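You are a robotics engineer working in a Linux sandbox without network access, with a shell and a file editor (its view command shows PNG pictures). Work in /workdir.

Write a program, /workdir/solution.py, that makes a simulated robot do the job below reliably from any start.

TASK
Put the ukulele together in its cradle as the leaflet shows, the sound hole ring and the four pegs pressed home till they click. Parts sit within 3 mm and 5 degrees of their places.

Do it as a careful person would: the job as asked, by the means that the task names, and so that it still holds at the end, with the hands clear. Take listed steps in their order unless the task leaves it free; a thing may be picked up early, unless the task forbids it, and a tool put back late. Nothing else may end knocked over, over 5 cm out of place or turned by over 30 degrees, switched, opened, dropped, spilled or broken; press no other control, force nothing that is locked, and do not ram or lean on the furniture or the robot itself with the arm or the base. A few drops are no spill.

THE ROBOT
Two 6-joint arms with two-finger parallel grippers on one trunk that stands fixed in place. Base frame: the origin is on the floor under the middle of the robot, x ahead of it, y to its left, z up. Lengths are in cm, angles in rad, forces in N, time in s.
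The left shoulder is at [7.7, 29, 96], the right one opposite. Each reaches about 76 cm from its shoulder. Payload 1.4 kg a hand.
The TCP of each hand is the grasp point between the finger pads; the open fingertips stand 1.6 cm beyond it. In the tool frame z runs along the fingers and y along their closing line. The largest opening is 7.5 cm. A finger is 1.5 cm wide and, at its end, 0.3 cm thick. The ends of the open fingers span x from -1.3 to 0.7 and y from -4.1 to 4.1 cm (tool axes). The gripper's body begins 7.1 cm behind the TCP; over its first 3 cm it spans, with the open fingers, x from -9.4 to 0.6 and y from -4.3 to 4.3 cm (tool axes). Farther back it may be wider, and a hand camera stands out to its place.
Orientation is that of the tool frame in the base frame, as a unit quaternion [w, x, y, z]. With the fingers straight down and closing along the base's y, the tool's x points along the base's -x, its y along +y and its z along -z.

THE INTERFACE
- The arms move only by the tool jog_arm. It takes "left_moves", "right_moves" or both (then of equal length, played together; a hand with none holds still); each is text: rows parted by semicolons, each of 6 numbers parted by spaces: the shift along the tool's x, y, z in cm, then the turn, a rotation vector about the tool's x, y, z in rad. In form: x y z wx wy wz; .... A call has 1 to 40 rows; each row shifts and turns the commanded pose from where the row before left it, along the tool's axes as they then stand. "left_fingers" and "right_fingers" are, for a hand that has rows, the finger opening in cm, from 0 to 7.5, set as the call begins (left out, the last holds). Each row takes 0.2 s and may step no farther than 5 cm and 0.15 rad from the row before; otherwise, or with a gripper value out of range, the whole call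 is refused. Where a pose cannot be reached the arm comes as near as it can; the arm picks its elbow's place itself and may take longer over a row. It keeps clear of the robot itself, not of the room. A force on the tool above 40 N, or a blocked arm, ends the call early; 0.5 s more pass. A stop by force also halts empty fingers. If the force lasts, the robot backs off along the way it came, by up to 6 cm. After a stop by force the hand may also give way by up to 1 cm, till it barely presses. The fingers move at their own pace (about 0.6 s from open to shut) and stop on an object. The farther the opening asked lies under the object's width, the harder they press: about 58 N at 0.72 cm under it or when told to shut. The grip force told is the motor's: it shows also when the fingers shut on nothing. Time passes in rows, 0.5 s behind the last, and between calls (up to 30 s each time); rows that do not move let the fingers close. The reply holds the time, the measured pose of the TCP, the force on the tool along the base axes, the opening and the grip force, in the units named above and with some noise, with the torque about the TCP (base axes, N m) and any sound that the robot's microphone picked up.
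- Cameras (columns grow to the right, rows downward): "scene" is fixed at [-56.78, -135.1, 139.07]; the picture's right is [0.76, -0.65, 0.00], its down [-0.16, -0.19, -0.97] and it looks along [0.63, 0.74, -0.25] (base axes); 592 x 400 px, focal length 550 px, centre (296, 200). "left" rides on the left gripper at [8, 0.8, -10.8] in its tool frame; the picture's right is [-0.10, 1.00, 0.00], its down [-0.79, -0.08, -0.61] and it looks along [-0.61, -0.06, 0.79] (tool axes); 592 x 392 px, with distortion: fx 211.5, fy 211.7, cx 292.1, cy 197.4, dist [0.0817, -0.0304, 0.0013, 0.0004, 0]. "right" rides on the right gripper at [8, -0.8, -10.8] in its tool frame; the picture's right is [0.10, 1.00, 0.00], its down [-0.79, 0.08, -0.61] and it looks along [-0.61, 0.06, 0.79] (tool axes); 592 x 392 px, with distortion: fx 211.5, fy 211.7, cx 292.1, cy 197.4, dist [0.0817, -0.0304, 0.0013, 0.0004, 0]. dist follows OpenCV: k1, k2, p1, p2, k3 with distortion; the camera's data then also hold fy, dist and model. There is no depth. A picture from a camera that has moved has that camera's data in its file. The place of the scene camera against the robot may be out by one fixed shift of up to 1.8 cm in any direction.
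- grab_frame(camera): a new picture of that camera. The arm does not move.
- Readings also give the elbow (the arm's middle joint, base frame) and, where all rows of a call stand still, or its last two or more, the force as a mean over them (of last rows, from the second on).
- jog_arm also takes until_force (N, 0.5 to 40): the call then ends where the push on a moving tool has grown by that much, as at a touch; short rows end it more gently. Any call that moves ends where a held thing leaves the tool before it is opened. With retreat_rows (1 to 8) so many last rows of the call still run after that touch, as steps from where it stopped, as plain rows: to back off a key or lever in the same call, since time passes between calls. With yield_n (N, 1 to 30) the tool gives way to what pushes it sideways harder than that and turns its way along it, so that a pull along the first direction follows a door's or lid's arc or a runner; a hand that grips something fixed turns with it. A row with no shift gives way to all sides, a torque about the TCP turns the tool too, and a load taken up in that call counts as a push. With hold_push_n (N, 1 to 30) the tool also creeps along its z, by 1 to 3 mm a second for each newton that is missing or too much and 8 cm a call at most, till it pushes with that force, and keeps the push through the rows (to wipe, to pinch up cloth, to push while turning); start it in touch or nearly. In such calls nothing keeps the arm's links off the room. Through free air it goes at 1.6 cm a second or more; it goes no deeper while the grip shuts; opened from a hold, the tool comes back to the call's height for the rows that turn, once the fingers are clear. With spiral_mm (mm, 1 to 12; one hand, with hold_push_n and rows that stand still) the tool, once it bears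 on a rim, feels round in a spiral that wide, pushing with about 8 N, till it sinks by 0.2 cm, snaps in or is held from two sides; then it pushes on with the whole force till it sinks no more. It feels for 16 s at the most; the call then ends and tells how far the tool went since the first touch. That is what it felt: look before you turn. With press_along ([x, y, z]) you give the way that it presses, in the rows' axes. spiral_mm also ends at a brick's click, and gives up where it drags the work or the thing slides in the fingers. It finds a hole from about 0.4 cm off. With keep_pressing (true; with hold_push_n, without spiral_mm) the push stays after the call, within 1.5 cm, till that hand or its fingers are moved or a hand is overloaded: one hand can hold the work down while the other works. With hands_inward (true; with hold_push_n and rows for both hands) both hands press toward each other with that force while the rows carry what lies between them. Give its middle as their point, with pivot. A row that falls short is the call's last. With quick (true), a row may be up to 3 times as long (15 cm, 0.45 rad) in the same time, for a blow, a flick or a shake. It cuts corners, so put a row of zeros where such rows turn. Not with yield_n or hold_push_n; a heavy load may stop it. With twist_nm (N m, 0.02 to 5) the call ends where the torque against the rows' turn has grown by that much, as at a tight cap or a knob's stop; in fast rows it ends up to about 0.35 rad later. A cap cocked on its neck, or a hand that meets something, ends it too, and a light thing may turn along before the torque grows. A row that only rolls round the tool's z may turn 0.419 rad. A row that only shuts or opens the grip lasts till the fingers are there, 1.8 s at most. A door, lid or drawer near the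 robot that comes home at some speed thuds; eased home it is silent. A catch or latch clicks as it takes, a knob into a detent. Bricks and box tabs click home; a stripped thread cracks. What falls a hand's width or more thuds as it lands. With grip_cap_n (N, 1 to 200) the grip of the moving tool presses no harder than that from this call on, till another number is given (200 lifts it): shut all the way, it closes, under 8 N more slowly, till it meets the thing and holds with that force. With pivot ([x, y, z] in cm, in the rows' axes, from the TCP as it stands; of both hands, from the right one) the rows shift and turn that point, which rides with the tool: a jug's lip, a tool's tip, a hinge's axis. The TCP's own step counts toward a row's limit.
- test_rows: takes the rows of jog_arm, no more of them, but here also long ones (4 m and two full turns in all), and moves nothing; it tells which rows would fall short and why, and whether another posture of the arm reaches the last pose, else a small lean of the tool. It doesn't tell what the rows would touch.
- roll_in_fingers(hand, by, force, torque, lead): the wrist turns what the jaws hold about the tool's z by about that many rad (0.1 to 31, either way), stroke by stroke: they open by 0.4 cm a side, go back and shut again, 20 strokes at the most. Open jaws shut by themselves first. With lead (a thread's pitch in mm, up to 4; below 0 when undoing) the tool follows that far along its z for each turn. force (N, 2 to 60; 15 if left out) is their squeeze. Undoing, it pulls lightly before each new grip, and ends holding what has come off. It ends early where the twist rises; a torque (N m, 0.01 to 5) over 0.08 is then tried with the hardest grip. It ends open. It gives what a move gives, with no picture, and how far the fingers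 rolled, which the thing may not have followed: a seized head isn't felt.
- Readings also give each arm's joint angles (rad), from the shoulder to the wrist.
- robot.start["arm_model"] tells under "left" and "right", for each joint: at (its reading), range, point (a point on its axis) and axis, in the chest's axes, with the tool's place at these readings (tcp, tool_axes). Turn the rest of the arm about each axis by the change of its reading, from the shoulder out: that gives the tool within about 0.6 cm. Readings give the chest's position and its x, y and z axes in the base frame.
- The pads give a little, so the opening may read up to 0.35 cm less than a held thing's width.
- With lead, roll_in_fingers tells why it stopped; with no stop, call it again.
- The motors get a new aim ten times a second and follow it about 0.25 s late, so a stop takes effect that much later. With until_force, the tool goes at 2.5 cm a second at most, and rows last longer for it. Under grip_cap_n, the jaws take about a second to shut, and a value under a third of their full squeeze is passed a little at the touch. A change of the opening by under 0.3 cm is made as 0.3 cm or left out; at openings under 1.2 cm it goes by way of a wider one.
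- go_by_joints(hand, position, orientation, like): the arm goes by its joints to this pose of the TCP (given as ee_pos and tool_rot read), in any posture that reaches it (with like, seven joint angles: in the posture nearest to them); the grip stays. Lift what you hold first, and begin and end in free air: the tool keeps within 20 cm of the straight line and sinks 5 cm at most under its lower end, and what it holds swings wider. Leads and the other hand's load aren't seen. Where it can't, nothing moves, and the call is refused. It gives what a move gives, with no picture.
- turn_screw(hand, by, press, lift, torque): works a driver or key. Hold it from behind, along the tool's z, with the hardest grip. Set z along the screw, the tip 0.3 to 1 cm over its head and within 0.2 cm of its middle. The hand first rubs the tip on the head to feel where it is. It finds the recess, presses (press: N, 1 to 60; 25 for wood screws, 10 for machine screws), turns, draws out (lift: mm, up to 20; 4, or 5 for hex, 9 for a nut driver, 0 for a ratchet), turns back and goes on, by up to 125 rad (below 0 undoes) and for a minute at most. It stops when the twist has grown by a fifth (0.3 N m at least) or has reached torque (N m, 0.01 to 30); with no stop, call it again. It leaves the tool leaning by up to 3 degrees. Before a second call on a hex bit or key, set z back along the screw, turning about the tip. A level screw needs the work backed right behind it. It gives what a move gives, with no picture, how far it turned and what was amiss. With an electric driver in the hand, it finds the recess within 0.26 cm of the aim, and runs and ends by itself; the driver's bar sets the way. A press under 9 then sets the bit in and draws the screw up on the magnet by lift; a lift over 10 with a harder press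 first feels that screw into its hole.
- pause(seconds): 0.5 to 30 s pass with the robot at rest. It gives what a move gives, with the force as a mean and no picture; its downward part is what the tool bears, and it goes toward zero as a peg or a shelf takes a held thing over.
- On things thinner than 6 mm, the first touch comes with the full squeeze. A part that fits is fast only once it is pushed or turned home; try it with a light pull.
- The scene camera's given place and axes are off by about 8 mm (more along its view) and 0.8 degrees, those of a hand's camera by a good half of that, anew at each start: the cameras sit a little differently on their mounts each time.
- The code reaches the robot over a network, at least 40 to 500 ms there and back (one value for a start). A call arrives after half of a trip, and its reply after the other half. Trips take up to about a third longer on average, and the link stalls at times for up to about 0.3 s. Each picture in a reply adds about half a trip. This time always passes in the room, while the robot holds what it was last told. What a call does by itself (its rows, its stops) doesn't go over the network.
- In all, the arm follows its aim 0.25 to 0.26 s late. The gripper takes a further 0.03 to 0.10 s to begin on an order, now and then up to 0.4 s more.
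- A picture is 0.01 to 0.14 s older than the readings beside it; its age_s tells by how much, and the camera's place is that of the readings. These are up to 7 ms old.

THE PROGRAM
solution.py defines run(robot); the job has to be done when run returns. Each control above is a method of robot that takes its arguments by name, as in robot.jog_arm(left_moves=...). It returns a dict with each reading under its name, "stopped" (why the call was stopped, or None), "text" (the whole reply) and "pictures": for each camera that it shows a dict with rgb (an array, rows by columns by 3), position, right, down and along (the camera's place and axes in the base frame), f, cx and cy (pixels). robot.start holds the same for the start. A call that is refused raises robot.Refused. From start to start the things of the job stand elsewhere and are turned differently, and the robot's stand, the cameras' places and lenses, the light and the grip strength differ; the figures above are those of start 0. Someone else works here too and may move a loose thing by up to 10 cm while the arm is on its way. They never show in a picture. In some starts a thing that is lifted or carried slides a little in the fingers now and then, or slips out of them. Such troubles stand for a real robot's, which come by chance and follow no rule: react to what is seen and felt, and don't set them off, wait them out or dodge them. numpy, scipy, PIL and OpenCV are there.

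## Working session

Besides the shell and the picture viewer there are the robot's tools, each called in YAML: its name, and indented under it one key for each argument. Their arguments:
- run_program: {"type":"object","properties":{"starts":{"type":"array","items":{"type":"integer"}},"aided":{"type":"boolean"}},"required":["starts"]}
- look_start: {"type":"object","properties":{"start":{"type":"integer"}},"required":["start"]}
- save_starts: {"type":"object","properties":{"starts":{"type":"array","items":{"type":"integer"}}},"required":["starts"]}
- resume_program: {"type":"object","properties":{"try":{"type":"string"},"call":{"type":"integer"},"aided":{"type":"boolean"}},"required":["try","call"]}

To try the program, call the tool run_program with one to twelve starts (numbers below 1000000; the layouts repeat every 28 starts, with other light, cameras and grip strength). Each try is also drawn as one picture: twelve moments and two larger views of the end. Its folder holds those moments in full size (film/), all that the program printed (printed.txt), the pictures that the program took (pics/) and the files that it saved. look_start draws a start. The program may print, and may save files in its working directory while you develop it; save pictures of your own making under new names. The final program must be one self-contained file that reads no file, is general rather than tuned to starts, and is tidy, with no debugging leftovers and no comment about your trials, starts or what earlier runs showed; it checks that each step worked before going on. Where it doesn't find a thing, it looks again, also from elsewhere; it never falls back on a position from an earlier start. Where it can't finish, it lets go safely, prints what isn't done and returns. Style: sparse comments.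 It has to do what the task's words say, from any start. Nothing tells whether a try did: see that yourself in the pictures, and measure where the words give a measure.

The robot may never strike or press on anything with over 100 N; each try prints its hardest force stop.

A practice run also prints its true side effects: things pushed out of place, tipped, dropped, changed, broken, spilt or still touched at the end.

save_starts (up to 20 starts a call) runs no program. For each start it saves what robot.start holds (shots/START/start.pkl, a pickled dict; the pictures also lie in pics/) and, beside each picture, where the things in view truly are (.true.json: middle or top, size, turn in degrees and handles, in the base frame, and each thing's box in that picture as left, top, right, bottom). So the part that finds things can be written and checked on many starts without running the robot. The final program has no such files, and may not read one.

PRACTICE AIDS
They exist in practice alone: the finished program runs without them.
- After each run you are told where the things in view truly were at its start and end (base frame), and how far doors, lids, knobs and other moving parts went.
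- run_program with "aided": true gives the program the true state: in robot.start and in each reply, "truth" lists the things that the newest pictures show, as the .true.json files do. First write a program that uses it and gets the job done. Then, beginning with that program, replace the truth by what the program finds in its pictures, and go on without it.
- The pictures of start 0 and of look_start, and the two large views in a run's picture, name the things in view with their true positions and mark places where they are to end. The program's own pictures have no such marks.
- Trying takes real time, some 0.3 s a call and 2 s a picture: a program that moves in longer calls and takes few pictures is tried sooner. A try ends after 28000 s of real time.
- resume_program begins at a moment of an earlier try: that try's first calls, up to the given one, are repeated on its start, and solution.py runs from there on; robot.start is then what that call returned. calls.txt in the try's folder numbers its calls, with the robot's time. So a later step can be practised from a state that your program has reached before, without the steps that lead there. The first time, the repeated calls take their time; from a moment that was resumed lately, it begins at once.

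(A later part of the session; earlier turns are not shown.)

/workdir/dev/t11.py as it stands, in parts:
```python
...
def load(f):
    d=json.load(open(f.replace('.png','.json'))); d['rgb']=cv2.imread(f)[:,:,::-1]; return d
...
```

```bash
cd /workdir/dev; cat src/h_scene.py src/i_job.py
```

```text
# ---------------------------------------------------------------- the scene

SEARCHED = ((-14, 18), (4, 21), (-15, -5), (-13, -24), (11, 13), (-12, -43), (3, -25), (12, 0), (-24, 5), (2, -48), (-24, -30), (0, 0))


class Scene:
    """What is known of the kit, and the moves that serve to see it."""

    def __init__(self, robot):
        self.robot, self.arms = robot, [Arm(robot, name) for name in SIDES]
        self.body = Part('body')
        self.body.found, self.body.flat, self.body.cov = True, True, self.body.doubt((.05, .05, .005), (.03, .03, .3))
        self.fixtures = [Thing(name, shape, mute=name in ('table', 'rails')) for name, shape in FIXTURES.items()] + [self.body]
        self.parts = [Part(kind) for kind in ('neck', 'fretboard', 'ring', 'bridge', 'nut', 'peg', 'peg', 'peg', 'peg', 'saddle')]
        self.views, self.random = [], np.random.default_rng(0)

    def named(self, name):
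        return next(thing for thing in self.fixtures + self.parts if thing.name == name)

    def standing(self):
        return [part for part in self.parts if part.found and not part.riding]

    def things(self, arm):
        return self.fixtures + self.standing() + ([arm.held] if arm.held else []) + hand_things(arm.opening)

    def space(self, without=None):
        return Space([(part.shape, part.T) for part in self.standing() if part is not without])

    def picture(self, arm):
        view = View(self.robot.grab_frame(camera=arm.name)['pictures'][arm.name], arm.T, arm.mount)
        view.cov, view.opening = arm.doubt()[1] + spread(.1, .2), arm.opening
        return view

    def station(self, arm, place, heading, lean):
        """Goes to a pose given in the base frame, well above the table."""
        arm.swing(backward(arm.side, pose(np.multiply(place, (1, arm.side, 1)), leaning(heading * arm.side * DEG, lean * DEG))), 7.5)

    def locate(self, arm):
        """Finds the camera's place on the hand and the board's place before the arm."""
        for place, lean in (((40, 25, 97), 16), ((36, 18, 102), 10), ((42, 32, 104), 8), ((34, 26, 96), 24)):
            self.station(arm, place, 0, lean)
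            view, hand = self.picture(arm), hand_things(arm.opening)
            start, cov = view.T, view.cov
            fingers, mounts, view.mount = hand_things(arm.opening, False), [], np.eye(4)
            for x, z in itertools.product((-.4, .4), (-1.3, 0, 1.3)):
                view.T, view.cov = arm.mount @ pose((0, x, z)), spread(.5, .25)
                mounts.append((agreement(view.fit(fingers, [view], (16, 10, 6, 3, 2)), fingers)[0], view.T))
            share, view.mount = max(mounts, key=lambda mount: mount[0])
            log('mount', share, gap(arm.mount, view.mount)) #DEV
            for seed in range(3 * (share > .75)):
                view.T, view.cov = start, cov
                align_by_colour(view, hand, seed)
                view.cov = spread(1.5, 3)
                view.fit(self.fixtures + hand, [view], (16, 10))
                view.cov = spread(1., 2)
                if agreement(view.fit(self.fixtures + hand, [view], (10, 6, 3)), self.fixtures)[0] > .6:
                    arm.mount = view.mount
                    arm.learn(view.T, view.cov)
                    self.views.append(view)
                    log('located', arm.name, arm.errors[:3], arm.errors[3:9] / DEG) #DEV
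                    return
        raise Trouble('the board was not found')

    def begin(self):
        for arm in self.arms:
            self.station(arm, *PARK)
        for arm in self.arms:
            self.locate(arm)
            self.station(arm, *PARK)

    def park(self, arm):
        T = arm.pose_at(backward(arm.side, pose(np.multiply(PARK[0], (1, arm.side, 1)), leaning(PARK[1] * arm.side * DEG, 0))))
        if norm(gap(arm.T, T)[:3]) > 3:
            self.travel(arm, T)

    def raised(self, arm, T, height):
        """Joint angles for a pose above T, drawn toward the shoulder as far as the reach demands."""
        inward = unit((shoulder(arm.side) + arm.errors[:3] - T[:3, 3]) * (1, 1, 0))
        options = arm.joints(np.array([moved(T, height * (Z + share * inward)) for share in (0, .15, .3, .6, -.3, -.6)]))
        return options[np.argmax(np.minimum(leeway(options), .1))]

    def travel(self, arm, T, opening=None):
        """Takes the hand to a pose, over whatever lies between."""
        for other in self.arms:
            if other is not arm and not self.parking:
                self.parking = True
                try:
                    self.park(other)
                finally:
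                    self.parking = False
        space, goal = self.space(), arm.joints(T)
        load = apply(arm.held.T, arm.held.shape.points) if arm.held else np.zeros((0, 3))
        width, best = max(arm.opening, opening or 0), None
        for up, down in sorted(itertools.product((0, 3, 6, 10, 15), repeat=2), key=sum):
            stops = [self.raised(arm, arm.T, up), self.raised(arm, T, down)]
            poses = np.array([arm.pose_at(q) for q in np.linspace(*stops, 4 + int(abs(stops[1] - stops[0]).max() / .06))])
            room = space.room(arm, moved(poses, -1.2 * Z), width, load).min()
            if min(map(leeway, stops)) > -.05 and (best is None or room > best[0]):
                best = room, up, down, stops
                if room == len(MARGINS):
                    break
        if best is None or best[0] < 1:
            raise Trouble('there is no free way for the %s hand' % arm.name)
        _, up, down, stops = best
        log('travel', arm.name, best[:3], T[:3, 3]) #DEV
        if up:
            arm.line(arm.pose_at(stops[0]), 2.5)
        arm.swing(stops[1] if down else goal, opening)
        if down:
            arm.line(T, 2.)

    def look(self, arm, *focus):
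        """Takes a picture and corrects the arm's pose and the near parts' by it; the parts in focus have to show."""
        view, things = self.picture(arm), self.things(arm)
        riders = [rider for part in [self.body, *self.parts] for rider in part.riders]
        free = [part for part in [self.body, *self.parts] if part in things and part not in riders and
                (part in focus or part.riding or view.range_of(part) < 30)]
        only = self.fixtures + [thing for part in free for thing in part.group()]
        for part in free:
            part.expect(part in focus)
        before = {body: (body.T, body.cov) for body in [view, *free]}
        for reaches in ((12, 6, 3, 2), (24, 16, 10, 6, 3, 2)):
            for body, (T, body.cov) in before.items():
                body.move_to(T)
            view.cov = view.cov * (reaches[0] / 12) ** 3
            result = view.fit(things, [view, *free], reaches, only)
            share, count = agreement(result, {*self.fixtures, *(part for part in free if not part.riding and result[part][0] > .5)})
            if share > .55:
                break
        log('look', arm.name, '%.2f %d' % (share, count), gap(before[view][0], view.T) * (1, 1, 1, 57, 57, 57), *['%s %.2f %d' % (p.name, *result[p]) for p in free]) #DEV
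        if share < .45:
            for part in free:
                part.move_to(before[part][0])
            snap(view, things) #DEV
            raise Trouble('a picture does not match the scene')
        arm.learn(view.T, view.cov)
        self.views = self.views[-5:] + [view]
        if arm.held: log('  held', gap(before[arm.held][0], arm.held.T) * (1, 1, 1, 57, 57, 57), apply(arm.T @ arm.held.T, arm.held.middle), np.arcsin((arm.T @ arm.held.T)[2, :2]) / DEG, truth(arm.held)) #DEV
        for part in free:
            if part is not self.body and result[part][0] < .7 and result[part][1] > 12:
                self.refit(view, things, part, result[part][0], *before[part])
        snap(view, things) #DEV
        for part in focus:
            if not part.found:
                raise Trouble('the %s is not where it was' % part.name)
        return view

    def refit(self, view, things, part, share, T, cov):
        """Tries wider for a part that fits badly, and gives it up if it is clearly gone."""
        best = share, part.T, part.cov
        for k in range(8):
            part.move_to(T)
            part.cov = cov
            part.loosen(.4, 6 if part.name not in ('neck', 'fretboard') else 2)
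            if k:
                part.move_to(T @ step(self.random.multivariate_normal(np.zeros(6), part.cov)))
            share = view.fit(things, [part], (10, 6, 3, 2), part.group())[part][0]
            if share > best[0] + .08:
                best = share, part.T, part.cov
        share, T, part.cov = best
        part.move_to(T)
        there, shown = presence(view, things, part)
        log('  refit', part.name, share, there, shown) #DEV
        if shown > .3 and (share < .35 or share < .55 and there < .4):
            self.lose(part)

    def lose(self, part):
        part.found, self.views = False, self.views[-1:]

    def spot(self, part, view):
        """The best pose that one picture offers for a missing part: its score, the pose, its covariance and flatness."""
        known = self.fixtures + self.standing() + hand_things(view.opening)
        guesses = [(T, None) for T in HOLDERS.get(part.name, []) if all(norm(T[:3, 3] - other.T[:3, 3]) > 1 for other in self.standing())]
        best = (0,)
        for searching in (False, True):
            if searching and best[0] < .75:
                evidence = unexplained(view, known, part.name in ('nut', 'saddle', 'peg'))
                guesses = [(T, floor) for turn in RESTING[part.name] for floor in (0, TABLE_Z, TOP)[:2 + (part.name not in ('neck', 'fretboard'))]
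                           for T in candidates(view, evidence, part.shape, turn, floor, 4)]
            elif searching:
                break
            for part.T, floor in guesses:
                level, start = part.floor(), part.T
                if floor is not None and (level not in (floor, None) or level is None and floor == TOP or part.kept_out()):
                    continue
                part.flat, part.cov = floor is None or level is not None and part.name not in ('neck', 'peg'), part.doubt(.03, .3)
                part.loosen(*((.1, 1) if floor is None else (.6, 3 if part.name == 'neck' else 9)))
                share, count = view.fit(known + [part], [part], (4, 2) if floor is None else (10, 6, 3, 2), [part], 2)[part]
                there, shown = presence(view, known + [part], part)
                score = share * min(there / .75, 1) * min(shown / .6, 1) * min(count / 25, 1) * min(42 / view.range_of(part), 1) ** .5
                if part.kept_out() or part.name == 'saddle' and floor is None and there < .7:
                    score = 0
                if score > best[0] and not any(norm(apply(part.T, part.middle) - place) < 1.5 for place in part.not_at):
                    best = score, part.T, part.cov, part.flat
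        return best

    def viewpoint(self, point, arms):
        """An arm and a pose from which its camera has a free and near view of a point."""
        space, options = self.space(), []
        for arm in arms:
            heading = np.arctan2(*(point - shoulder(arm.side) - arm.errors[:3])[1::-1])
            draws = self.random.uniform((-.6, -.15, .15, 19), (.6, .9, .62, 44), (400, 4))
            turns = np.array([leaning(heading + a, lean) for a, lean, _, _ in draws])
            rays = (turns @ rot(-draws[:, 2:3] * Y))[..., 2]
            poses = np.array([pose(point - d * ray - R @ arm.mount[:3, 3], R) for R, ray, d in zip(turns, rays, draws[:, 3])])
            sight = point - rays[:, None] * np.arange(1.5, 16, .5)[:, None]
            able = (leeway(arm.joints(poses)) > .1) & (space.room(arm, moved(poses, -2.5 * Z), 7.5) == len(MARGINS))
            cost = draws[:, 3] + 14 * rays[:, 2] + 30 * (sight[..., 2] < space.heights[cells(sight)]).any(1) + 5 * abs(draws[:, 0])
            cost += 6 * (norm(arm.T[:3, 3] - poses[:, :3, 3]) > 30) + 12 * (norm(arm.T[:3, 3] - poses[:, :3, 3]) < 5)
            options += [(c, arm, T) for c, T in zip(cost[able], poses[able])]
        if not options:
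            raise Trouble('a place cannot be looked at')
        return min(options, key=lambda option: option[0])[1:]

    def look_at(self, point, *focus, arms=None):
        arm, T = self.viewpoint(np.array(point, float), arms or self.arms)
        self.travel(arm, T, 7.5)
        return self.look(arm, *focus)

    def find(self, part):
        """Seeks a part in the latest pictures, then in new ones from all over the board."""
        places, views = list(SEARCHED), self.views
        if part.cov is not None:
            places.sort(key=lambda place: norm(place - part.T[:2, 3]))
        part.not_at, suspect = [], None
        for _ in range(40):
            score, *found = max([self.spot(part, view) for view in views], key=lambda result: result[0])
            middle = apply(found[0], part.middle) if score > .45 else None
            log('find', part.name, score, middle) #DEV
            again = suspect is not None and middle is not None and norm(middle - suspect) < 1.5
            if score > (.6 if again else .85 if part.name == 'saddle' else .72):
                part.found, (part.T, part.cov, part.flat) = True, found
                return
            if suspect is not None:
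                part.not_at.append(suspect)
            suspect = None if again else middle
            if suspect is None:
                places.append(places.pop(0))
            views = [self.look_at((*places[-1], 0) if suspect is None else suspect)]
        raise Trouble('the %s was not found' % part.name)


PARK = ((22, 42, 99), 30, 0)
SNAPS = [0] #DEV
def snap(view, things): #DEV
    import sys; sys.path.insert(0, '/workdir/dev'); import viz #DEV
    SNAPS[0] += 1; cv2.imwrite('o%03d.jpg' % SNAPS[0], viz.overlay(None, view, things, 2, spacing=3)); log('  snap', SNAPS[0]) #DEV
# ---------------------------------------------------------------- the job

FINGERTIPS, TIP = np.array([(0, 0, 1.2)]), np.array([.6, 0, 1.49])


class Job(Scene):
    def __init__(self, robot):
        super().__init__(robot)
        self.parking = False
        self.seats = seats_of(self.named('body'), self.named('neck'), self.named('bridge'))

    def pick(self, arm, part, grasp):
        grasps = GRASPS[part.name]
        G, width, planned = grasps.T[grasp], grasps.width[grasp], part.T
        self.travel(arm, backed(part.T @ G, HOVER), opening_for(width, GAP + .4))
        part.loosen(.3, 3)
        self.look(arm, part)
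        if part.name == 'ring':
            G = min((turn @ G for turn in SYMMETRIES['ring']), key=lambda G: norm(gap(planned @ grasps.T[grasp], part.T @ G)[3:]))
        change = gap(planned @ grasps.T[grasp], part.T @ G)
        if norm(change[:3]) > 1.2 or norm(change[3:]) > 10 * DEG:
            raise Trouble('the %s lies otherwise than planned' % part.name)
        way = (part.T @ G)[:3, 2]
        arm.line(backed(part.T @ G, 2), opening=opening_for(width))
        self.look(arm, part)
        T = part.T @ G
        arm.settle(backed(T, 1.6), FINGERTIPS, way, .08)
        if arm.advance(T, FINGERTIPS, way, stride=.45) and arm.short_of(T, FINGERTIPS, way) > .3:
            raise Trouble('the fingers met something beside the %s' % part.name)
        arm.relax()
        arm.settle(T, FINGERTIPS, 0 * way, .1, 3)
        arm.grip(0)
        log('gripped', part.name, width, arm.opening, gap(T, arm.T) * (1, 1, 1, 57, 57, 57)) #DEV
        if not width - .55 < arm.opening < width + .3:
            arm.grip(opening_for(width))
            raise Trouble('the %s was missed' % part.name)
        tip = pose(FINGERTIPS[0])
        slip = gap(tip, inv(arm.T) @ part.T @ G @ tip) * (1, 0, 1, 0, 1, 0)
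        part.T, part.riding, part.flat, arm.held = tip @ step(slip) @ inv(G @ tip), True, False, part
        part.cov = part.doubt(.04, 1.5)
        arm.relax()

    def lift(self, arm):
        arm.line(moved(arm.T, 2.8 * Z), .8)
        self.look(arm, arm.held)

    def release(self, arm):
        part = arm.held
        arm.relax()
        T = arm.T
        arm.grip(min(arm.opening + 1, 7.5))
        part.T, part.riding, part.flat, arm.held = T @ part.T, False, False, None
        part.cov = part.doubt(.12, 2.5)
        arm.line(backed(arm.T, 2), .6)
        arm.line(moved(backed(arm.T, 2), Z), 1.5, opening=7.5 if part.name != 'peg' else 4)

    def put_down(self, arm, spot):
        part = arm.held
        self.travel(arm, moved(spot @ inv(part.T), 2 * Z))
        self.look(arm, part)
        arm.advance(spot @ inv(part.T), FINGERTIPS, -Z, .2, .35, patience=.6)
        self.release(arm)
        self.look(arm, part)

    def insert(self, arm, seat, turn):
        part, deep = arm.held, seat.entry > 2
        goal = lambda: seat.T @ turn @ inv(part.T)
        hover = lambda gap: moved(goal(), -(seat.entry + gap) * seat.way)
        probes = lambda: apply(part.T, seat.probes)
        left = lambda: arm.short_of(goal(), probes(), seat.way)
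        focus = [part] + ([seat.carrier] if seat.carrier in self.parts else [])
        self.travel(arm, hover(1.5))
        self.look(arm, *focus)
        for attempt in range(5):
            if attempt % 3 == 0 or deep:
                arm.line(hover(.45))
                arm.settle(hover(.45), probes(), seat.way, .1, 4)
                self.look(arm, *focus)
            off = self.random.normal(0, .02 * min(attempt, 5), 3)
            off -= (off @ seat.way) * seat.way
            arm.settle(moved(hover(.35), off), probes(), seat.way, .04)
            if deep:
                poke = .6 if part.name == 'neck' else .9
                log('poke', off, truth(part)) #DEV
                arm.advance(moved(hover(-poke), off), probes(), seat.way, 0, .25, poke - .2)
                self.look(arm, *focus)
                log('poked', left(), gap(seat.T @ turn, arm.T @ part.T) * (1, 1, 1, 57, 57, 57), truth(part)) #DEV
                if left() < seat.entry - poke / 2:
                    middle = probes().mean(0) - 2 * part.T[:3, :3] @ seat.local_way
                    if part.name == 'neck':
                        arm.press(goal(), middle, seat.way, 7, .3, sway=1.3 * DEG)
                    else:
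                        arm.squeeze(10)
                        log('STEER') #DEV
                        arm.advance(goal(), apply(part.T, [(-6.3, 0, 0)]), seat.way, 2.5, .35, patience=3)
                        arm.squeeze(200)
                        self.look(arm, *focus)
                        log('pushed', left(), gap(seat.T @ turn, arm.T @ part.T) * (1, 1, 1, 57, 57, 57), truth(part)) #DEV
                        if left() < seat.short:
                            arm.relax()
                            seat.clicked = arm.press(goal(), middle, seat.way, 12, 1.5, .7)
            else:
                arm.advance(moved(goal(), off), probes(), seat.way, .3, .25, seat.entry - .3)
            log('insert', part.name, attempt, left(), off, (apply(goal(), probes()) - apply(arm.T, probes())).ravel()) #DEV
            if left() < seat.short:
                return
            arm.relax()
            arm.line(moved(arm.T, -(seat.entry + .35 - left()) * seat.way), .5)
        raise Trouble('the %s does not go in' % part.name)

    def press_down(self, part, seat, spot, opening, limit):
        """Presses on a spot of a part with the fingertips."""
        place, space, options = apply(part.T, spot), self.space(), []
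        for arm in self.arms:
            turns = np.array([leaning(a * DEG, lean * DEG) for a in range(0, 360, 10) for lean in (8, 16, 24, 32, 40, 46)])
            poses = np.array([pose(place - R @ TIP, R) for R in turns])
            cost = strain(arm, [moved(poses, -1.5 * Z), moved(poses, 3 * Z)], [(space, moved(poses, .9 * Z), opening)])
            cost += 1.5 * (1 + turns[:, 2, 2]) + .4 * norm(turns[:, :, 0] - arm.T[:3, 0]) + .02 * norm(place - arm.T[:3, 3])
            options.append((cost.min(), arm, turns[cost.argmin()]))
        cost, arm, R = min(options, key=lambda option: option[0])
        if np.isinf(cost):
            raise Trouble('the %s cannot be pressed' % part.name)
        self.travel(arm, pose(place + 2.2 * Z - R @ TIP, R), opening)
        self.look(arm, part)
        T, arm.heard = pose(apply(part.T, spot) - R @ TIP, R), ''
        arm.settle(moved(T, .9 * Z), TIP[None], -Z, .08, 4)
        arm.advance(T, TIP[None], -Z, 3, .3, patience=.5)
        seat.clicked = arm.press(T, TIP, -Z, limit, 1.5) or seat.clicked
        arm.relax()
        arm.line(moved(arm.T, 3.5 * Z), opening=5)
        part.loosen(.3, 3)
        self.look(arm, part)

    def misfit(self, part, seat):
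        """How far a part is from its seat, in cm at its middle and in degrees."""
        errors = [(norm(apply(part.T, part.middle) - apply(seat.T @ turn, part.middle)), norm(gap(seat.T @ turn, part.T)[3:]) / DEG)
                  for turn in SYMMETRIES.get(part.name, [np.eye(4)])]
        return min(errors, key=lambda error: error[1])

    def fit_part(self, part, seat):
        for _ in range(3):
            space = self.space(part)
            route = plan(self.arms, part, seat, space, space, lambda arm: 0)
            if not np.isfinite(route.cost):
                raise Trouble('no grasp')
            G = GRASPS[part.name].T[route.grasp]
            log('ROUTE', part.name, route.cost, route.arm.name, 'lean/tilt', np.arcsin(G[2, :2]) / DEG, G[:3, 3], isinstance(route.target, tuple)) #DEV
            arm = route.arm
            self.pick(arm, part, route.grasp)
            self.lift(arm)
            if isinstance(route.target, tuple):
                arm.heard = ''
                self.insert(arm, *route.target)
                arm.relax()
                self.look(arm, part)
                log('HELD', gap(seat.T, arm.T @ part.T) * (1, 1, 1, 57, 57, 57), truth(part)) #DEV
                self.release(arm)
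                self.look(arm, part)
                log('RELEASED', part.name, np.array(self.misfit(part, seat)), gap(seat.T, part.T) * (1, 1, 1, 57, 57, 57), seat.clicked) #DEV
                if part.name == 'ring':
                    self.press_down(part, seat, (0, 0, .32), 4.35, 18)
                log('PLACED', part.name, np.array(self.misfit(part, seat)), gap(seat.T, part.T) * (1, 1, 1, 57, 57, 57), seat.clicked, truth(part)) #DEV
                part.seat = seat
                if part.name != 'neck':
                    seat.carrier.riders.append(part)
                return
            self.put_down(arm, route.target)
```

```bash
cd /workdir/dev; cat run_a.py build.py t8.py l.sh lg.sh layouts.py; ls; ls ../runs | tail -30
```

```text
def run(robot):
    import traceback,pickle,os,time
    class Count:
        n=0; start=robot.start; Refused=robot.Refused; pics=0
        def __getattr__(s,k):
            def f(**a):
                Count.n+=1; Count.pics+=k=='grab_frame'; r=getattr(robot,k)(**a)
                if r.get('truth'): TRUTH['now']=r['truth']['things'] if isinstance(r['truth'],dict) else r['truth']
                return r
            return f
    t0=time.time(); cfg=eval(open('/workdir/dev/cfg.txt').read()).get(int(os.getcwd().split('start')[-1]),{})
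    def save(k):
        pickle.dump(dict(n=Count.n,k=k,arms=[{a:v for a,v in vars(x).items() if a not in('robot','held')} for x in job.arms],
            parts=[dict({a:v for a,v in vars(p).items() if a not in('shape','seat','riders')},seat=p.seat and job.seats.index(p.seat),riders=[job.parts.index(r) for r in p.riders]) for p in job.parts+[job.body]]),open('ck%d.pkl'%k,'wb'))
        log('CHECKPOINT',k,'call',Count.n,'pics',Count.pics,'t',int(time.time()-t0),'backlash',np.array([1e3*(BACKLASH+a.errors[15]) for a in job.arms]))
    if cfg.get('ck'):
        d=pickle.load(open(cfg['ck'],'rb')); Count.n=d['n']; Arm.__init__=lambda s,r,n:vars(s).update(d['arms'][n=='right'],robot=r,held=None)
    job=Job(Count()); k0=0
    try:
        if cfg.get('ck'):
            k0=d['k']
            for p,v in zip(job.parts+[job.body],d['parts']): vars(p).update(v,seat=None if v['seat'] is None else job.seats[v['seat']],riders=[job.parts[r] for r in v['riders']])
            exec(cfg.get('code',''),globals(),locals())
        else:
            job.begin()
            for p in job.parts: job.find(p)
            save(0)
        for k,seat in list(enumerate(job.seats))[k0:]:
            if k not in cfg.get('only',range(10)): continue
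            part=max((p for p in job.parts if p.name==seat.kind and not p.seat),key=lambda p:-p.T[0,3])
            job.fit_part(part,seat); save(k+1)
    except Exception: print(traceback.format_exc()[-400:])
    pickle.dump(TRACE,open('trace.pkl','wb'))
import re,glob,sys,types
def source(upto=None,strip=True):
    fs=[f for f in sorted(glob.glob('/workdir/dev/src/*.py')) if upto is None or f.split('/')[-1][0]<=upto]
    s='\n\n'.join(open(f).read() for f in fs)
    return re.sub(r'\bv\((-?[\d.]+)\)',r'\1',s) if strip else s
def module(upto=None):
    m=types.ModuleType('S'); s=source(upto); open('/workdir/dev/_all.py','w').write(s); exec(compile(s,'/workdir/dev/_all.py','exec'),m.__dict__); return m
if __name__=='__main__':
    s=source()
    if '--final' in sys.argv: sys.argv.remove('--final'); s=re.sub(r'\n{4,}','\n\n\n',''.join(l for l in s.splitlines(True) if '#DEV' not in l)).rstrip()+'\n'
    if len(sys.argv)>1: s+='\n\n'+'\n'.join(open(f).read() for f in sys.argv[1:])
    open('/workdir/solution.py','w').write(s); compile(s,'s','exec')
from surv import *
t0=time.time(); S=build.module('g'); print('load',time.time()-t0,{k:len(g.T) for k,g in S.GRASPS.items()})
TILT={'ukulele neck':1}
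def world(st):
    arms=[mkarm(S,n) for n in S.SIDES]
    for a in arms: a.errors[:3]=-L[st]['off']
    parts=[]
    tr=truth(S,st)
    for kind in ('neck','fretboard','nut','ring','bridge','saddle'):
        p=S.Part(kind); p.T=tr.get(kind,S.HOLDERS.get(kind,[None])[0]); parts.append(p)
        if kind=='neck':
            t=L[st]['ukulele neck']; p.T=from_truth(S,kind,t['centre'],t['yaw'],L[st]['off'],t['tilt'] if t['tilt']<6 or st==15 else -t['tilt'])
        if kind in('ring','bridge') and [t for n,t in L[st].items() if TN.get(n)==kind][0]['tilt']>5:
            t=[t for n,t in L[st].items() if TN.get(n)==kind][0]; c=S.apply(p.T,p.middle)
            ax=-S.X if kind=='ring' else -S.Y; p.T=S.pose(c,S.rot(ax*t['tilt']*S.DEG))@S.pose(-c)@p.T
    for T in S.HOLDERS['peg'][::-1]: p=S.Part('peg'); p.T=T; parts.append(p)
    return arms,parts
def desc(p,r):
    if r.arm is None or not np.isfinite(r.cost): return 'NONE'
    G=S.GRASPS[p.name].T[r.grasp]; lean=np.degrees(np.arcsin(abs(G[2,0]))); tilt=np.degrees(np.arcsin(abs(G[2,1])))
    return '%s%.1f l%d t%d%s'%(r.arm.name[0].upper(),r.cost,round(lean),round(tilt),'e' if S.GRASPS[p.name].width[r.grasp]>3 and p.name in('nut','saddle','bridge') else '')
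if __name__=='__main__':
  for st in map(int,sys.argv[1:]):
    arms,parts=world(st); body=S.Thing('body',S.SHAPES['body']); seats=S.seats_of(body,parts[0],parts[4]); t0=time.time()
    print('L%d'%st,(L[st]['off'][:2]-(58,13)).round(),end=' ')
    for p,seat in zip(parts,seats):
        sp=S.Space([(o.shape,o.T) for o in parts if o is not p]); print(p.name[:2]+':',end='')
        for k in range(3):
            r=S.plan(arms,p,seat,sp,sp,lambda a:0); print(desc(p,r),end='')
            if not np.isfinite(r.cost) or isinstance(r.target,tuple): break
            p.T=r.target; print('>',end='')
        p.T=seat.T; print(' |',end=' ')
    print('%.0fs'%(time.time()-t0))
#!/bin/bash
# l.sh run-glob [head]
for d in /workdir/runs/$1; do echo == $d; cat $d/printed.txt | tail -3; sed 's/  */ /g; s/\[ /[/g' $d/log.txt | grep -v "^ snap\|^find\|^travel\|^located\|^mount\|${3:-^zzz}" | cut -c1-200 | awk '{ if ($1=="adv") {last=$0} else { if (last!="") print last; last=""; print } }' | head -${2:-70}; done
#!/bin/bash
# lg.sh [n-th last run] [tail]
d=$(ls -d /workdir/runs/* | tail -${1:-1} | head -1); echo $d; cat $d/printed.txt; grep -v '^  adv\|^  snap\|^travel\|^look\|^find' $d/log.txt | sed 's/  */ /g' | cut -c1-170 | tail -${2:-70}
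import glob,json,numpy as np
def layouts():
    L={}
    for f in glob.glob('/workdir/shots/*/pics/*.true.json'):
        s=int(f.split('/')[3])%28
        for t in json.load(open(f))['things']: L.setdefault(s,{}).setdefault(t['name'],t)
    for s,T in L.items(): T['off']=np.array(T['ukulele fretboard']['centre'])-(-18,12,1.1) if 'ukulele fretboard' in T else np.array(T['ukulele work board']['centre'])-(-6.5,-14,2)
    return L
if __name__=='__main__':
    for s,T in sorted(layouts().items()):
        o=T['off']; print('%2d (%3d,%3d)'%(s,round(o[0]-58),round(o[1]-13)),*['%s %s'%(n.split()[-1][:2],'(%5.1f,%5.1f,%4.1f) %4d %2d|'%(*(T[n]['centre']-o),T[n]['yaw'],T[n]['tilt']) if n in T else ' '*26+'|') for n in('ukulele neck','ukulele bridge','sound hole ring','bridge saddle')], T.get('ukulele kit leaflet',{}).get('yaw',''))
__pycache__
_all.py
b_shapes_0.bak
ba.py
build.py
cfg.txt
common.py
fing.py
fitfing.py
fitpar.py
kin1.py
l.sh
layouts.py
lg.sh
m.jpg
m.png
m2.png
mont.py
ortho.py
ov
pts.py
rows.pkl
run_a.py
run_c.py
run_fing.py
run_parts.py
run_rep.py
run_survey.py
src
surv.py
sv.pkl
t1.py
t10.py
t11.py
t12.py
t13.py
t14.py
t2.py
t3.py
t4.py
t5.py
t6.py
t7.py
t8.py
t9.py
tab.py
views.pkl
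views2.pkl
viz.py
xlib.py
015_start11
015_start14
015_start15
015_start17
015_start18
015_start19
015_start23
015_start4
015_start8
016_start13
016_start27
017_start27
018_start4
019_start4
020_start4
021_start24
022_start24
023_start1
023_start12
023_start24
023_start4
024_start1
024_start10
024_start12
024_start4
025_start1
026_start1
027_start1
028_start1
m.jpg
```

```bash
cd /workdir; dev/l.sh '028*' 120; ls runs/028_start1 runs/028_start1/film runs/028_start1/pics | head -70; cat runs/028_start1/calls.txt | tail -30 | cut -c1-200
```

```text
== /workdir/runs/028_start1
    raise Trouble('the %s arm was stopped: %s' % (self.name, reply['stopped'] or 'out of reach'))
<run_path>.Trouble: the right arm was stopped: stopped in row 2 (right hand): the arm was blocked; the commanded pose is now the measured one

ROUTE peg 0.03 right lean/tilt [-7.50 0.00] [-6.51 0.00 1.27] True
look right 0.86 514 [-0.30 -0.44 -0.17 0.78 -0.29 -0.25] neck 0.49 14 peg 0.92 59 peg 0.93 49 peg 0.91 68 peg 0.92 68
 refit neck 0.60 0.44 0.03
look right 0.81 604 [-0.09 -0.03 -0.07 0.16 0.34 0.35] neck 1.00 3 peg 0.88 67 peg 0.90 60 peg 0.95 76 peg 0.96 80
 adv -0.27 0.45 [-0.47 -0.09 -0.01] [-0.53 -0.10 0.30] T[57.6, -13.2, 78.7] y-91.0 t0
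gripped peg 1.90 1.79 [0.08 -0.01 0.19 0.14 -0.02 -0.03]
look right 0.81 573 [0.01 0.06 0.10 -0.05 0.27 -0.02] neck 0.97 15 peg 0.82 57 peg 0.90 72 peg 0.93 75 peg 0.96 81
 held [0.02 -0.02 -0.01 -0.05 0.20 -0.16] [-6.80 -47.68 4.13] [-0.63 -0.12] T[51.2, -34.9, 79.0] y0.0 t90 T[57.6, -13.3, 78.7] y-91.0 t0
look right 0.85 673 [0.27 -0.28 -0.05 -0.03 0.81 -0.61] body 0.89 116 neck 0.83 90 peg 0.94 57 peg 0.88 65 peg 0.83 59
 held [-0.04 -0.00 0.11 -0.16 -0.82 0.00] [-8.17 -33.05 4.85] [-0.01 -0.49] T[49.9, -20.1, 79.6] y-90.0 t90 T[57.6, -13.3, 78.7] y-91.0 t0
look right 0.87 733 [-0.02 -0.01 -0.00 0.09 -0.07 0.03] body 0.89 105 neck 0.85 108 peg 0.93 58 peg 0.91 70 peg 0.90 61 peg 0.91 46
 held [-0.00 0.01 -0.02 -0.17 0.34 0.15] [-6.89 -32.99 4.57] [-0.62 -0.16] T[51.2, -20.0, 79.4] y-90.0 t90 T[57.6, -13.3, 78.7] y-91.0 t0
poke [0.00 0.00 0.00] T[51.4, -20.1, 79.5] y-91.0 t90 T[57.6, -13.3, 78.7] y-91.0 t0
 adv -0.10 0.15 [0.00 0.10 0.09] [-0.17 -0.36 0.12] T[52.7, -20.0, 79.6] y-91.0 t90 T[57.7, -13.2, 78.7] y-91.0 t0
look right 0.80 792 [-0.04 -0.07 -0.10 0.04 0.08 0.10] body 0.89 83 neck 0.66 182 peg 0.91 51 peg 0.90 72 peg 0.87 63 peg 0.91 48
 held [-0.07 -0.01 0.12 -0.22 -0.63 -0.13] [-5.41 -32.96 4.90] [0.76 0.03] T[52.7, -20.0, 79.6] y-91.0 t90 T[57.7, -13.2, 78.7] y-91.0 t0
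 refit neck 0.66 1.13 0.62
poked 3.50 [-3.50 0.00 0.28 -0.01 -0.29 -0.46] T[52.7, -20.0, 79.6] y-91.0 t90 T[57.7, -13.2, 78.7] y-91.0 t0
squeeze 10 1.85 13.80
STEER
 adv 0.81 0.35 [-0.00 -0.10 -0.05] [0.13 0.78 0.00] T[55.0, -20.0, 79.5] y-90.0 t97 T[59.1, -13.1, 79.2] y-86.0 t5
 ! stopped in row 2 (right hand): the arm was blocked; the commanded pose is now the measured one
runs/028_start1:
calls.txt
film
film.png
log.txt
o001.jpg
o002.jpg
o003.jpg
o004.jpg
o005.jpg
o006.jpg
pics
printed.txt
solution.py
trace.pkl

runs/028_start1/film:
00_137s.png
01_146s.png
02_154s.png
03_162s.png
04_172s.png
05_181s.png
06_181s.png
07_191s.png
08_201s.png
09_212s.png
10_224s.png
11_225s.png

runs/028_start1/pics:
093_right.json
093_right.png
098_right.json
098_right.png
100_right.json
100_right.png
114_right.json
114_right.png
116_right.json
116_right.png
122_right.json
122_right.png
137_right.json
137_right.png
122 195.5 s jog_arm
123 196.5 s jog_arm
124 197.5 s jog_arm
125 198.5 s jog_arm
126 200.0 s jog_arm
127 200.9 s jog_arm
128 201.9 s jog_arm
129 202.9 s jog_arm
130 203.9 s jog_arm
131 204.9 s jog_arm
132 205.9 s jog_arm
133 206.8 s jog_arm
134 207.8 s jog_arm
135 208.8 s jog_arm
136 209.8 s jog_arm
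137 210.8 s jog_arm
138 211.7 s jog_arm
139 212.7 s jog_arm
140 213.7 s jog_arm
141 214.7 s jog_arm
142 215.7 s jog_arm
143 216.6 s jog_arm
144 217.6 s jog_arm
145 218.6 s jog_arm
146 219.6 s jog_arm
147 220.6 s jog_arm
148 221.6 s jog_arm
149 222.5 s jog_arm
150 223.5 s jog_arm
151 225.0 s jog_arm
```

View /workdir/start0/pics/000_scene.png

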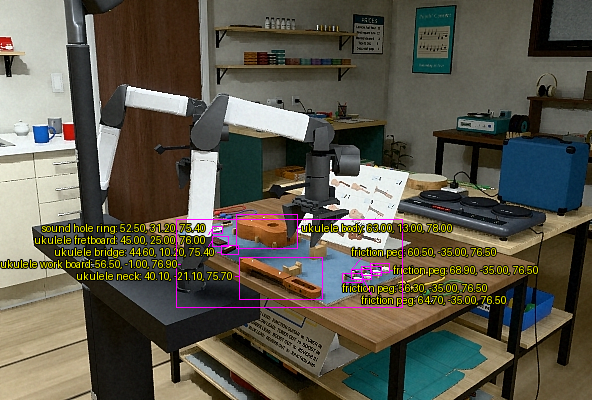

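```bash
cd /workdir; sed 's/  */ /g; s/\[ /[/g' runs/028_start1/log.txt | sed -n '/^poke /,$p' | cut -c1-200; cat shots/1/pics/*scene*.true.json | python -c "
import json,sys
d=json.load(sys.stdin)
for t in d['things']: print({k:v for k,v in t.items() if k!='box'})
print([k for k in d])"
```

```text
poke [0.00 0.00 0.00] T[51.4, -20.1, 79.5] y-91.0 t90 T[57.6, -13.3, 78.7] y-91.0 t0
 adv 1.25 0 [-0.00 -0.04 0.00] [0.11 0.04 0.12] T[51.4, -20.1, 79.5] y-91.0 t90 T[57.6, -13.3, 78.7] y-91.0 t0
 adv 1.04 0.25 [-0.00 0.02 -0.05] [0.15 0.13 -0.28] T[51.6, -20.1, 79.5] y-91.0 t90 T[57.6, -13.3, 78.7] y-91.0 t0
 adv 0.87 0.25 [0.00 0.09 -0.02] [-0.02 0.34 0.03] T[51.8, -20.0, 79.5] y-91.0 t90 T[57.7, -13.3, 78.7] y-91.0 t0
 adv 0.57 0.25 [0.00 0.05 0.01] [-0.10 0.03 0.00] T[52.1, -20.0, 79.5] y-91.0 t90 T[57.7, -13.3, 78.7] y-91.0 t0
 adv 0.45 0.25 [0.00 0.06 -0.00] [-0.11 -0.07 0.02] T[52.2, -20.0, 79.5] y-91.0 t90 T[57.7, -13.3, 78.7] y-91.0 t0
 adv 0.09 0.25 [0.00 0.12 0.04] [-0.14 -0.25 0.04] T[52.6, -20.0, 79.5] y-91.0 t90 T[57.7, -13.2, 78.7] y-91.0 t0
 adv -0.10 0.15 [0.00 0.10 0.09] [-0.17 -0.36 0.12] T[52.7, -20.0, 79.6] y-91.0 t90 T[57.7, -13.2, 78.7] y-91.0 t0
look right 0.80 792 [-0.04 -0.07 -0.10 0.04 0.08 0.10] body 0.89 83 neck 0.66 182 peg 0.91 51 peg 0.90 72 peg 0.87 63 peg 0.91 48
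 held [-0.07 -0.01 0.12 -0.22 -0.63 -0.13] [-5.41 -32.96 4.90] [0.76 0.03] T[52.7, -20.0, 79.6] y-91.0 t90 T[57.7, -13.2, 78.7] y-91.0 t0
 refit neck 0.66 1.13 0.62
 snap 6
poked 3.50 [-3.50 0.00 0.28 -0.01 -0.29 -0.46] T[52.7, -20.0, 79.6] y-91.0 t90 T[57.7, -13.2, 78.7] y-91.0 t0
squeeze 10 1.85 13.80
STEER
 adv 3.47 0 [-0.00 0.04 0.20] [0.08 -0.29 0.47] T[52.8, -20.0, 79.5] y-91.0 t90 T[57.7, -13.2, 78.7] y-91.0 t0
 adv 3.13 0.35 [-0.00 -0.03 0.08] [-0.28 -0.24 0.13] T[53.1, -20.0, 79.5] y-90.0 t91 T[57.7, -13.2, 78.7] y-91.0 t0
 adv 2.86 0.35 [-0.00 -0.05 0.05] [0.09 0.38 0.13] T[53.4, -20.0, 79.4] y-90.0 t91 T[57.8, -13.2, 78.7] y-90.0 t1
 adv 2.75 0.35 [-0.00 -0.07 0.12] [0.31 0.83 0.06] T[53.5, -20.0, 79.5] y-90.0 t91 T[57.9, -13.2, 78.7] y-90.0 t0
 adv 2.70 0.70 [-0.00 -0.05 0.07] [0.17 0.74 -0.33] T[53.5, -20.1, 79.5] y-90.0 t91 T[57.9, -13.2, 78.7] y-90.0 t0
 adv 2.34 0.35 [0.00 -0.05 -0.06] [0.23 0.11 0.01] T[53.9, -20.1, 79.3] y-90.0 t92 T[58.2, -13.2, 78.6] y-89.0 t0
 adv 2.17 0.35 [-0.00 -0.05 0.00] [0.01 0.51 -0.07] T[54.0, -20.1, 79.4] y-90.0 t91 T[58.3, -13.2, 78.6] y-89.0 t0
 adv 1.90 0.35 [0.00 -0.03 -0.05] [0.06 0.18 0.05] T[54.3, -20.0, 79.4] y-90.0 t92 T[58.6, -13.2, 78.6] y-88.0 t0
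 adv 1.90 0.35 [-0.00 -0.07 0.01] [0.15 0.49 -0.03] T[54.3, -20.0, 79.4] y-90.0 t92 T[58.5, -13.2, 78.7] y-88.0 t0
 adv 1.87 0.70 [-0.00 -0.06 0.08] [0.03 1.32 -0.12] T[54.3, -20.0, 79.5] y-90.0 t91 T[58.6, -13.2, 78.7] y-88.0 t0
 adv 1.81 1.05 [0.00 -0.10 -0.21] [0.14 0.92 -0.01] T[54.3, -20.0, 79.2] y-90.0 t94 T[58.6, -13.2, 78.7] y-88.0 t2
 adv 1.78 1.40 [0.00 -0.09 -0.18] [0.12 0.84 -0.00] T[54.3, -20.0, 79.2] y-90.0 t94 T[58.6, -13.2, 78.7] y-88.0 t2
 adv 1.77 1.75 [0.00 -0.08 -0.17] [0.10 0.82 -0.00] T[54.3, -20.0, 79.3] y-90.0 t94 T[58.6, -13.2, 78.7] y-88.0 t2
 adv 1.76 0.35 [0.00 -0.08 -0.12] [0.10 0.81 -0.00] T[54.3, -20.0, 79.3] y-90.0 t94 T[58.6, -13.2, 78.7] y-88.0 t1
 adv 1.74 0.70 [-0.00 -0.08 -0.05] [0.10 0.83 0.00] T[54.4, -20.0, 79.4] y-90.0 t93 T[58.6, -13.2, 78.7] y-88.0 t1
 adv 1.73 1.05 [-0.00 -0.07 -0.01] [0.17 1.14 0.05] T[54.4, -20.0, 79.4] y-90.0 t93 T[58.6, -13.2, 78.7] y-88.0 t1
 adv 1.66 1.40 [0.00 -0.17 -0.16] [0.43 0.87 -0.12] T[54.4, -20.0, 79.3] y-90.0 t94 T[58.6, -13.1, 78.7] y-88.0 t2
 adv 1.65 1.75 [0.00 -0.12 -0.12] [0.33 0.85 0.00] T[54.4, -20.0, 79.3] y-90.0 t94 T[58.6, -13.1, 78.7] y-88.0 t2
 adv 1.61 0.35 [-0.00 -0.12 -0.01] [0.34 0.90 -0.00] T[54.4, -20.0, 79.4] y-90.0 t93 T[58.7, -13.1, 78.8] y-88.0 t1
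 adv 1.56 0.70 [-0.00 -0.11 0.08] [0.39 1.03 -0.01] T[54.4, -20.0, 79.5] y-90.0 t93 T[58.7, -13.1, 78.8] y-88.0 t1
 adv 1.51 1.05 [0.00 -0.10 -0.15] [0.32 0.78 -0.00] T[54.5, -20.0, 79.3] y-90.0 t94 T[58.7, -13.1, 78.8] y-88.0 t3
 adv 1.50 0.35 [0.00 -0.02 -0.13] [-0.07 0.85 -0.18] T[54.5, -20.0, 79.3] y-90.0 t94 T[58.7, -13.1, 78.8] y-88.0 t3
 adv 1.47 0.70 [0.00 -0.06 -0.09] [0.09 0.78 -0.07] T[54.5, -20.0, 79.4] y-90.0 t95 T[58.7, -13.1, 78.8] y-88.0 t3
 adv 1.42 1.05 [0.00 -0.06 -0.06] [0.13 0.86 -0.08] T[54.6, -20.0, 79.4] y-90.0 t94 T[58.8, -13.1, 78.9] y-87.0 t3
 adv 1.35 1.40 [-0.00 -0.07 -0.03] [0.21 0.75 -0.08] T[54.6, -20.0, 79.4] y-90.0 t95 T[58.8, -13.1, 78.9] y-87.0 t3
 adv 1.31 0.35 [-0.00 -0.07 -0.03] [0.21 0.71 -0.08] T[54.7, -20.0, 79.4] y-90.0 t95 T[58.8, -13.1, 78.9] y-87.0 t3
 adv 1.25 0.70 [-0.00 -0.08 -0.04] [0.15 0.91 -0.01] T[54.7, -20.0, 79.5] y-90.0 t95 T[58.8, -13.1, 78.9] y-87.0 t3
 adv 1.18 1.05 [-0.00 -0.09 -0.01] [0.22 0.76 -0.00] T[54.7, -20.0, 79.5] y-90.0 t95 T[58.9, -13.1, 79.0] y-87.0 t3
 adv 1.14 0.35 [-0.00 -0.07 -0.03] [0.12 0.90 0.03] T[54.8, -20.0, 79.5] y-90.0 t95 T[58.9, -13.1, 79.0] y-87.0 t3
 adv 1.08 0.70 [-0.00 -0.10 -0.05] [0.27 0.93 0.02] T[54.8, -20.0, 79.5] y-90.0 t96 T[58.9, -13.1, 79.0] y-87.0 t4
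 adv 1.03 1.05 [-0.00 -0.06 -0.02] [0.12 0.87 0.03] T[54.9, -20.0, 79.5] y-90.0 t96 T[59.0, -13.1, 79.1] y-87.0 t4
 adv 0.98 0.35 [-0.00 -0.09 -0.03] [0.23 0.84 -0.08] T[54.9, -20.0, 79.5] y-90.0 t96 T[59.0, -13.1, 79.1] y-87.0 t4
 adv 0.94 0.70 [-0.00 -0.08 -0.03] [-0.01 0.82 0.01] T[54.9, -20.0, 79.5] y-90.0 t96 T[59.0, -13.1, 79.1] y-87.0 t4
 adv 0.88 1.05 [-0.00 -0.11 -0.05] [0.14 0.82 0.00] T[54.9, -20.0, 79.5] y-90.0 t97 T[59.0, -13.1, 79.1] y-87.0 t5
 adv 0.81 0.35 [-0.00 -0.10 -0.05] [0.13 0.78 0.00] T[55.0, -20.0, 79.5] y-90.0 t97 T[59.1, -13.1, 79.2] y-86.0 t5
 ! stopped in row 2 (right hand): the arm was blocked; the commanded pose is now the measured one
{'name': 'ukulele neck', 'centre': [41.5, -19.2, 77.2], 'size': [31.5, 4.6, 4.7], 'yaw': -90.0, 'tilt': 0, 'foot_top_z': [74.9, 79.6]}
{'name': 'ukulele fretboard', 'centre': [40.0, 25.0, 76.0], 'size': [21.0, 4.6, 0.6], 'yaw': -90.0, 'tilt': 0, 'foot_top_z': [75.7, 76.2]}
{'name': 'ebony string nut', 'centre': [54.5, 33.5, 76.2], 'size': [0.5, 3.6, 1.1], 'yaw': -90.0, 'tilt': 0, 'foot_top_z': [75.7, 76.8]}
{'name': 'ukulele bridge', 'centre': [37.1, 1.3, 75.4], 'size': [2.2, 6.8, 1.0], 'yaw': 152.0, 'tilt': 0, 'foot_top_z': [74.9, 75.8]}
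{'name': 'bridge saddle', 'centre': [62.0, 29.3, 75.4], 'size': [0.3, 4.4, 1.1], 'yaw': 18.0, 'tilt': 0, 'foot_top_z': [74.9, 76.0]}
{'name': 'sound hole ring', 'centre': [56.0, 39.3, 75.4], 'size': [5.6, 5.6, 1.1], 'yaw': -36.0, 'tilt': 25, 'foot_top_z': [73.2, 77.5]}
{'name': 'friction peg', 'centre': [51.3, -35.0, 76.5], 'size': [1.9, 1.1, 7.3], 'yaw': 0.0, 'tilt': 90, 'foot_top_z': [75.9, 77.0]}
{'name': 'friction peg', 'centre': [55.5, -35.0, 76.5], 'size': [1.9, 1.1, 7.3], 'yaw': 0.0, 'tilt': 90, 'foot_top_z': [75.9, 77.0]}
{'name': 'friction peg', 'centre': [59.7, -35.0, 76.5], 'size': [1.9, 1.1, 7.3], 'yaw': 0.0, 'tilt': 90, 'foot_top_z': [75.9, 77.0]}
{'name': 'friction peg', 'centre': [63.9, -35.0, 76.5], 'size': [1.9, 1.1, 7.3], 'yaw': 0.0, 'tilt': 90, 'foot_top_z': [75.9, 77.0]}
{'name': 'blue patch plug', 'centre': [60.5, 43.2, 74.7], 'size': [1.4, 1.4, 7.0], 'yaw': -90.0, 'tilt': 90, 'foot_top_z': [74.0, 75.4]}
{'name': 'blue patch plug', 'centre': [60.5, 47.4, 74.7], 'size': [1.4, 1.4, 7.0], 'yaw': -90.0, 'tilt': 90, 'foot_top_z': [74.0, 75.4]}
{'name': 'red patch plug', 'centre': [60.5, 51.6, 74.7], 'size': [1.4, 1.4, 7.0], 'yaw': -90.0, 'tilt': 90, 'foot_top_z': [74.0, 75.4]}
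['time_s', 'things']
```

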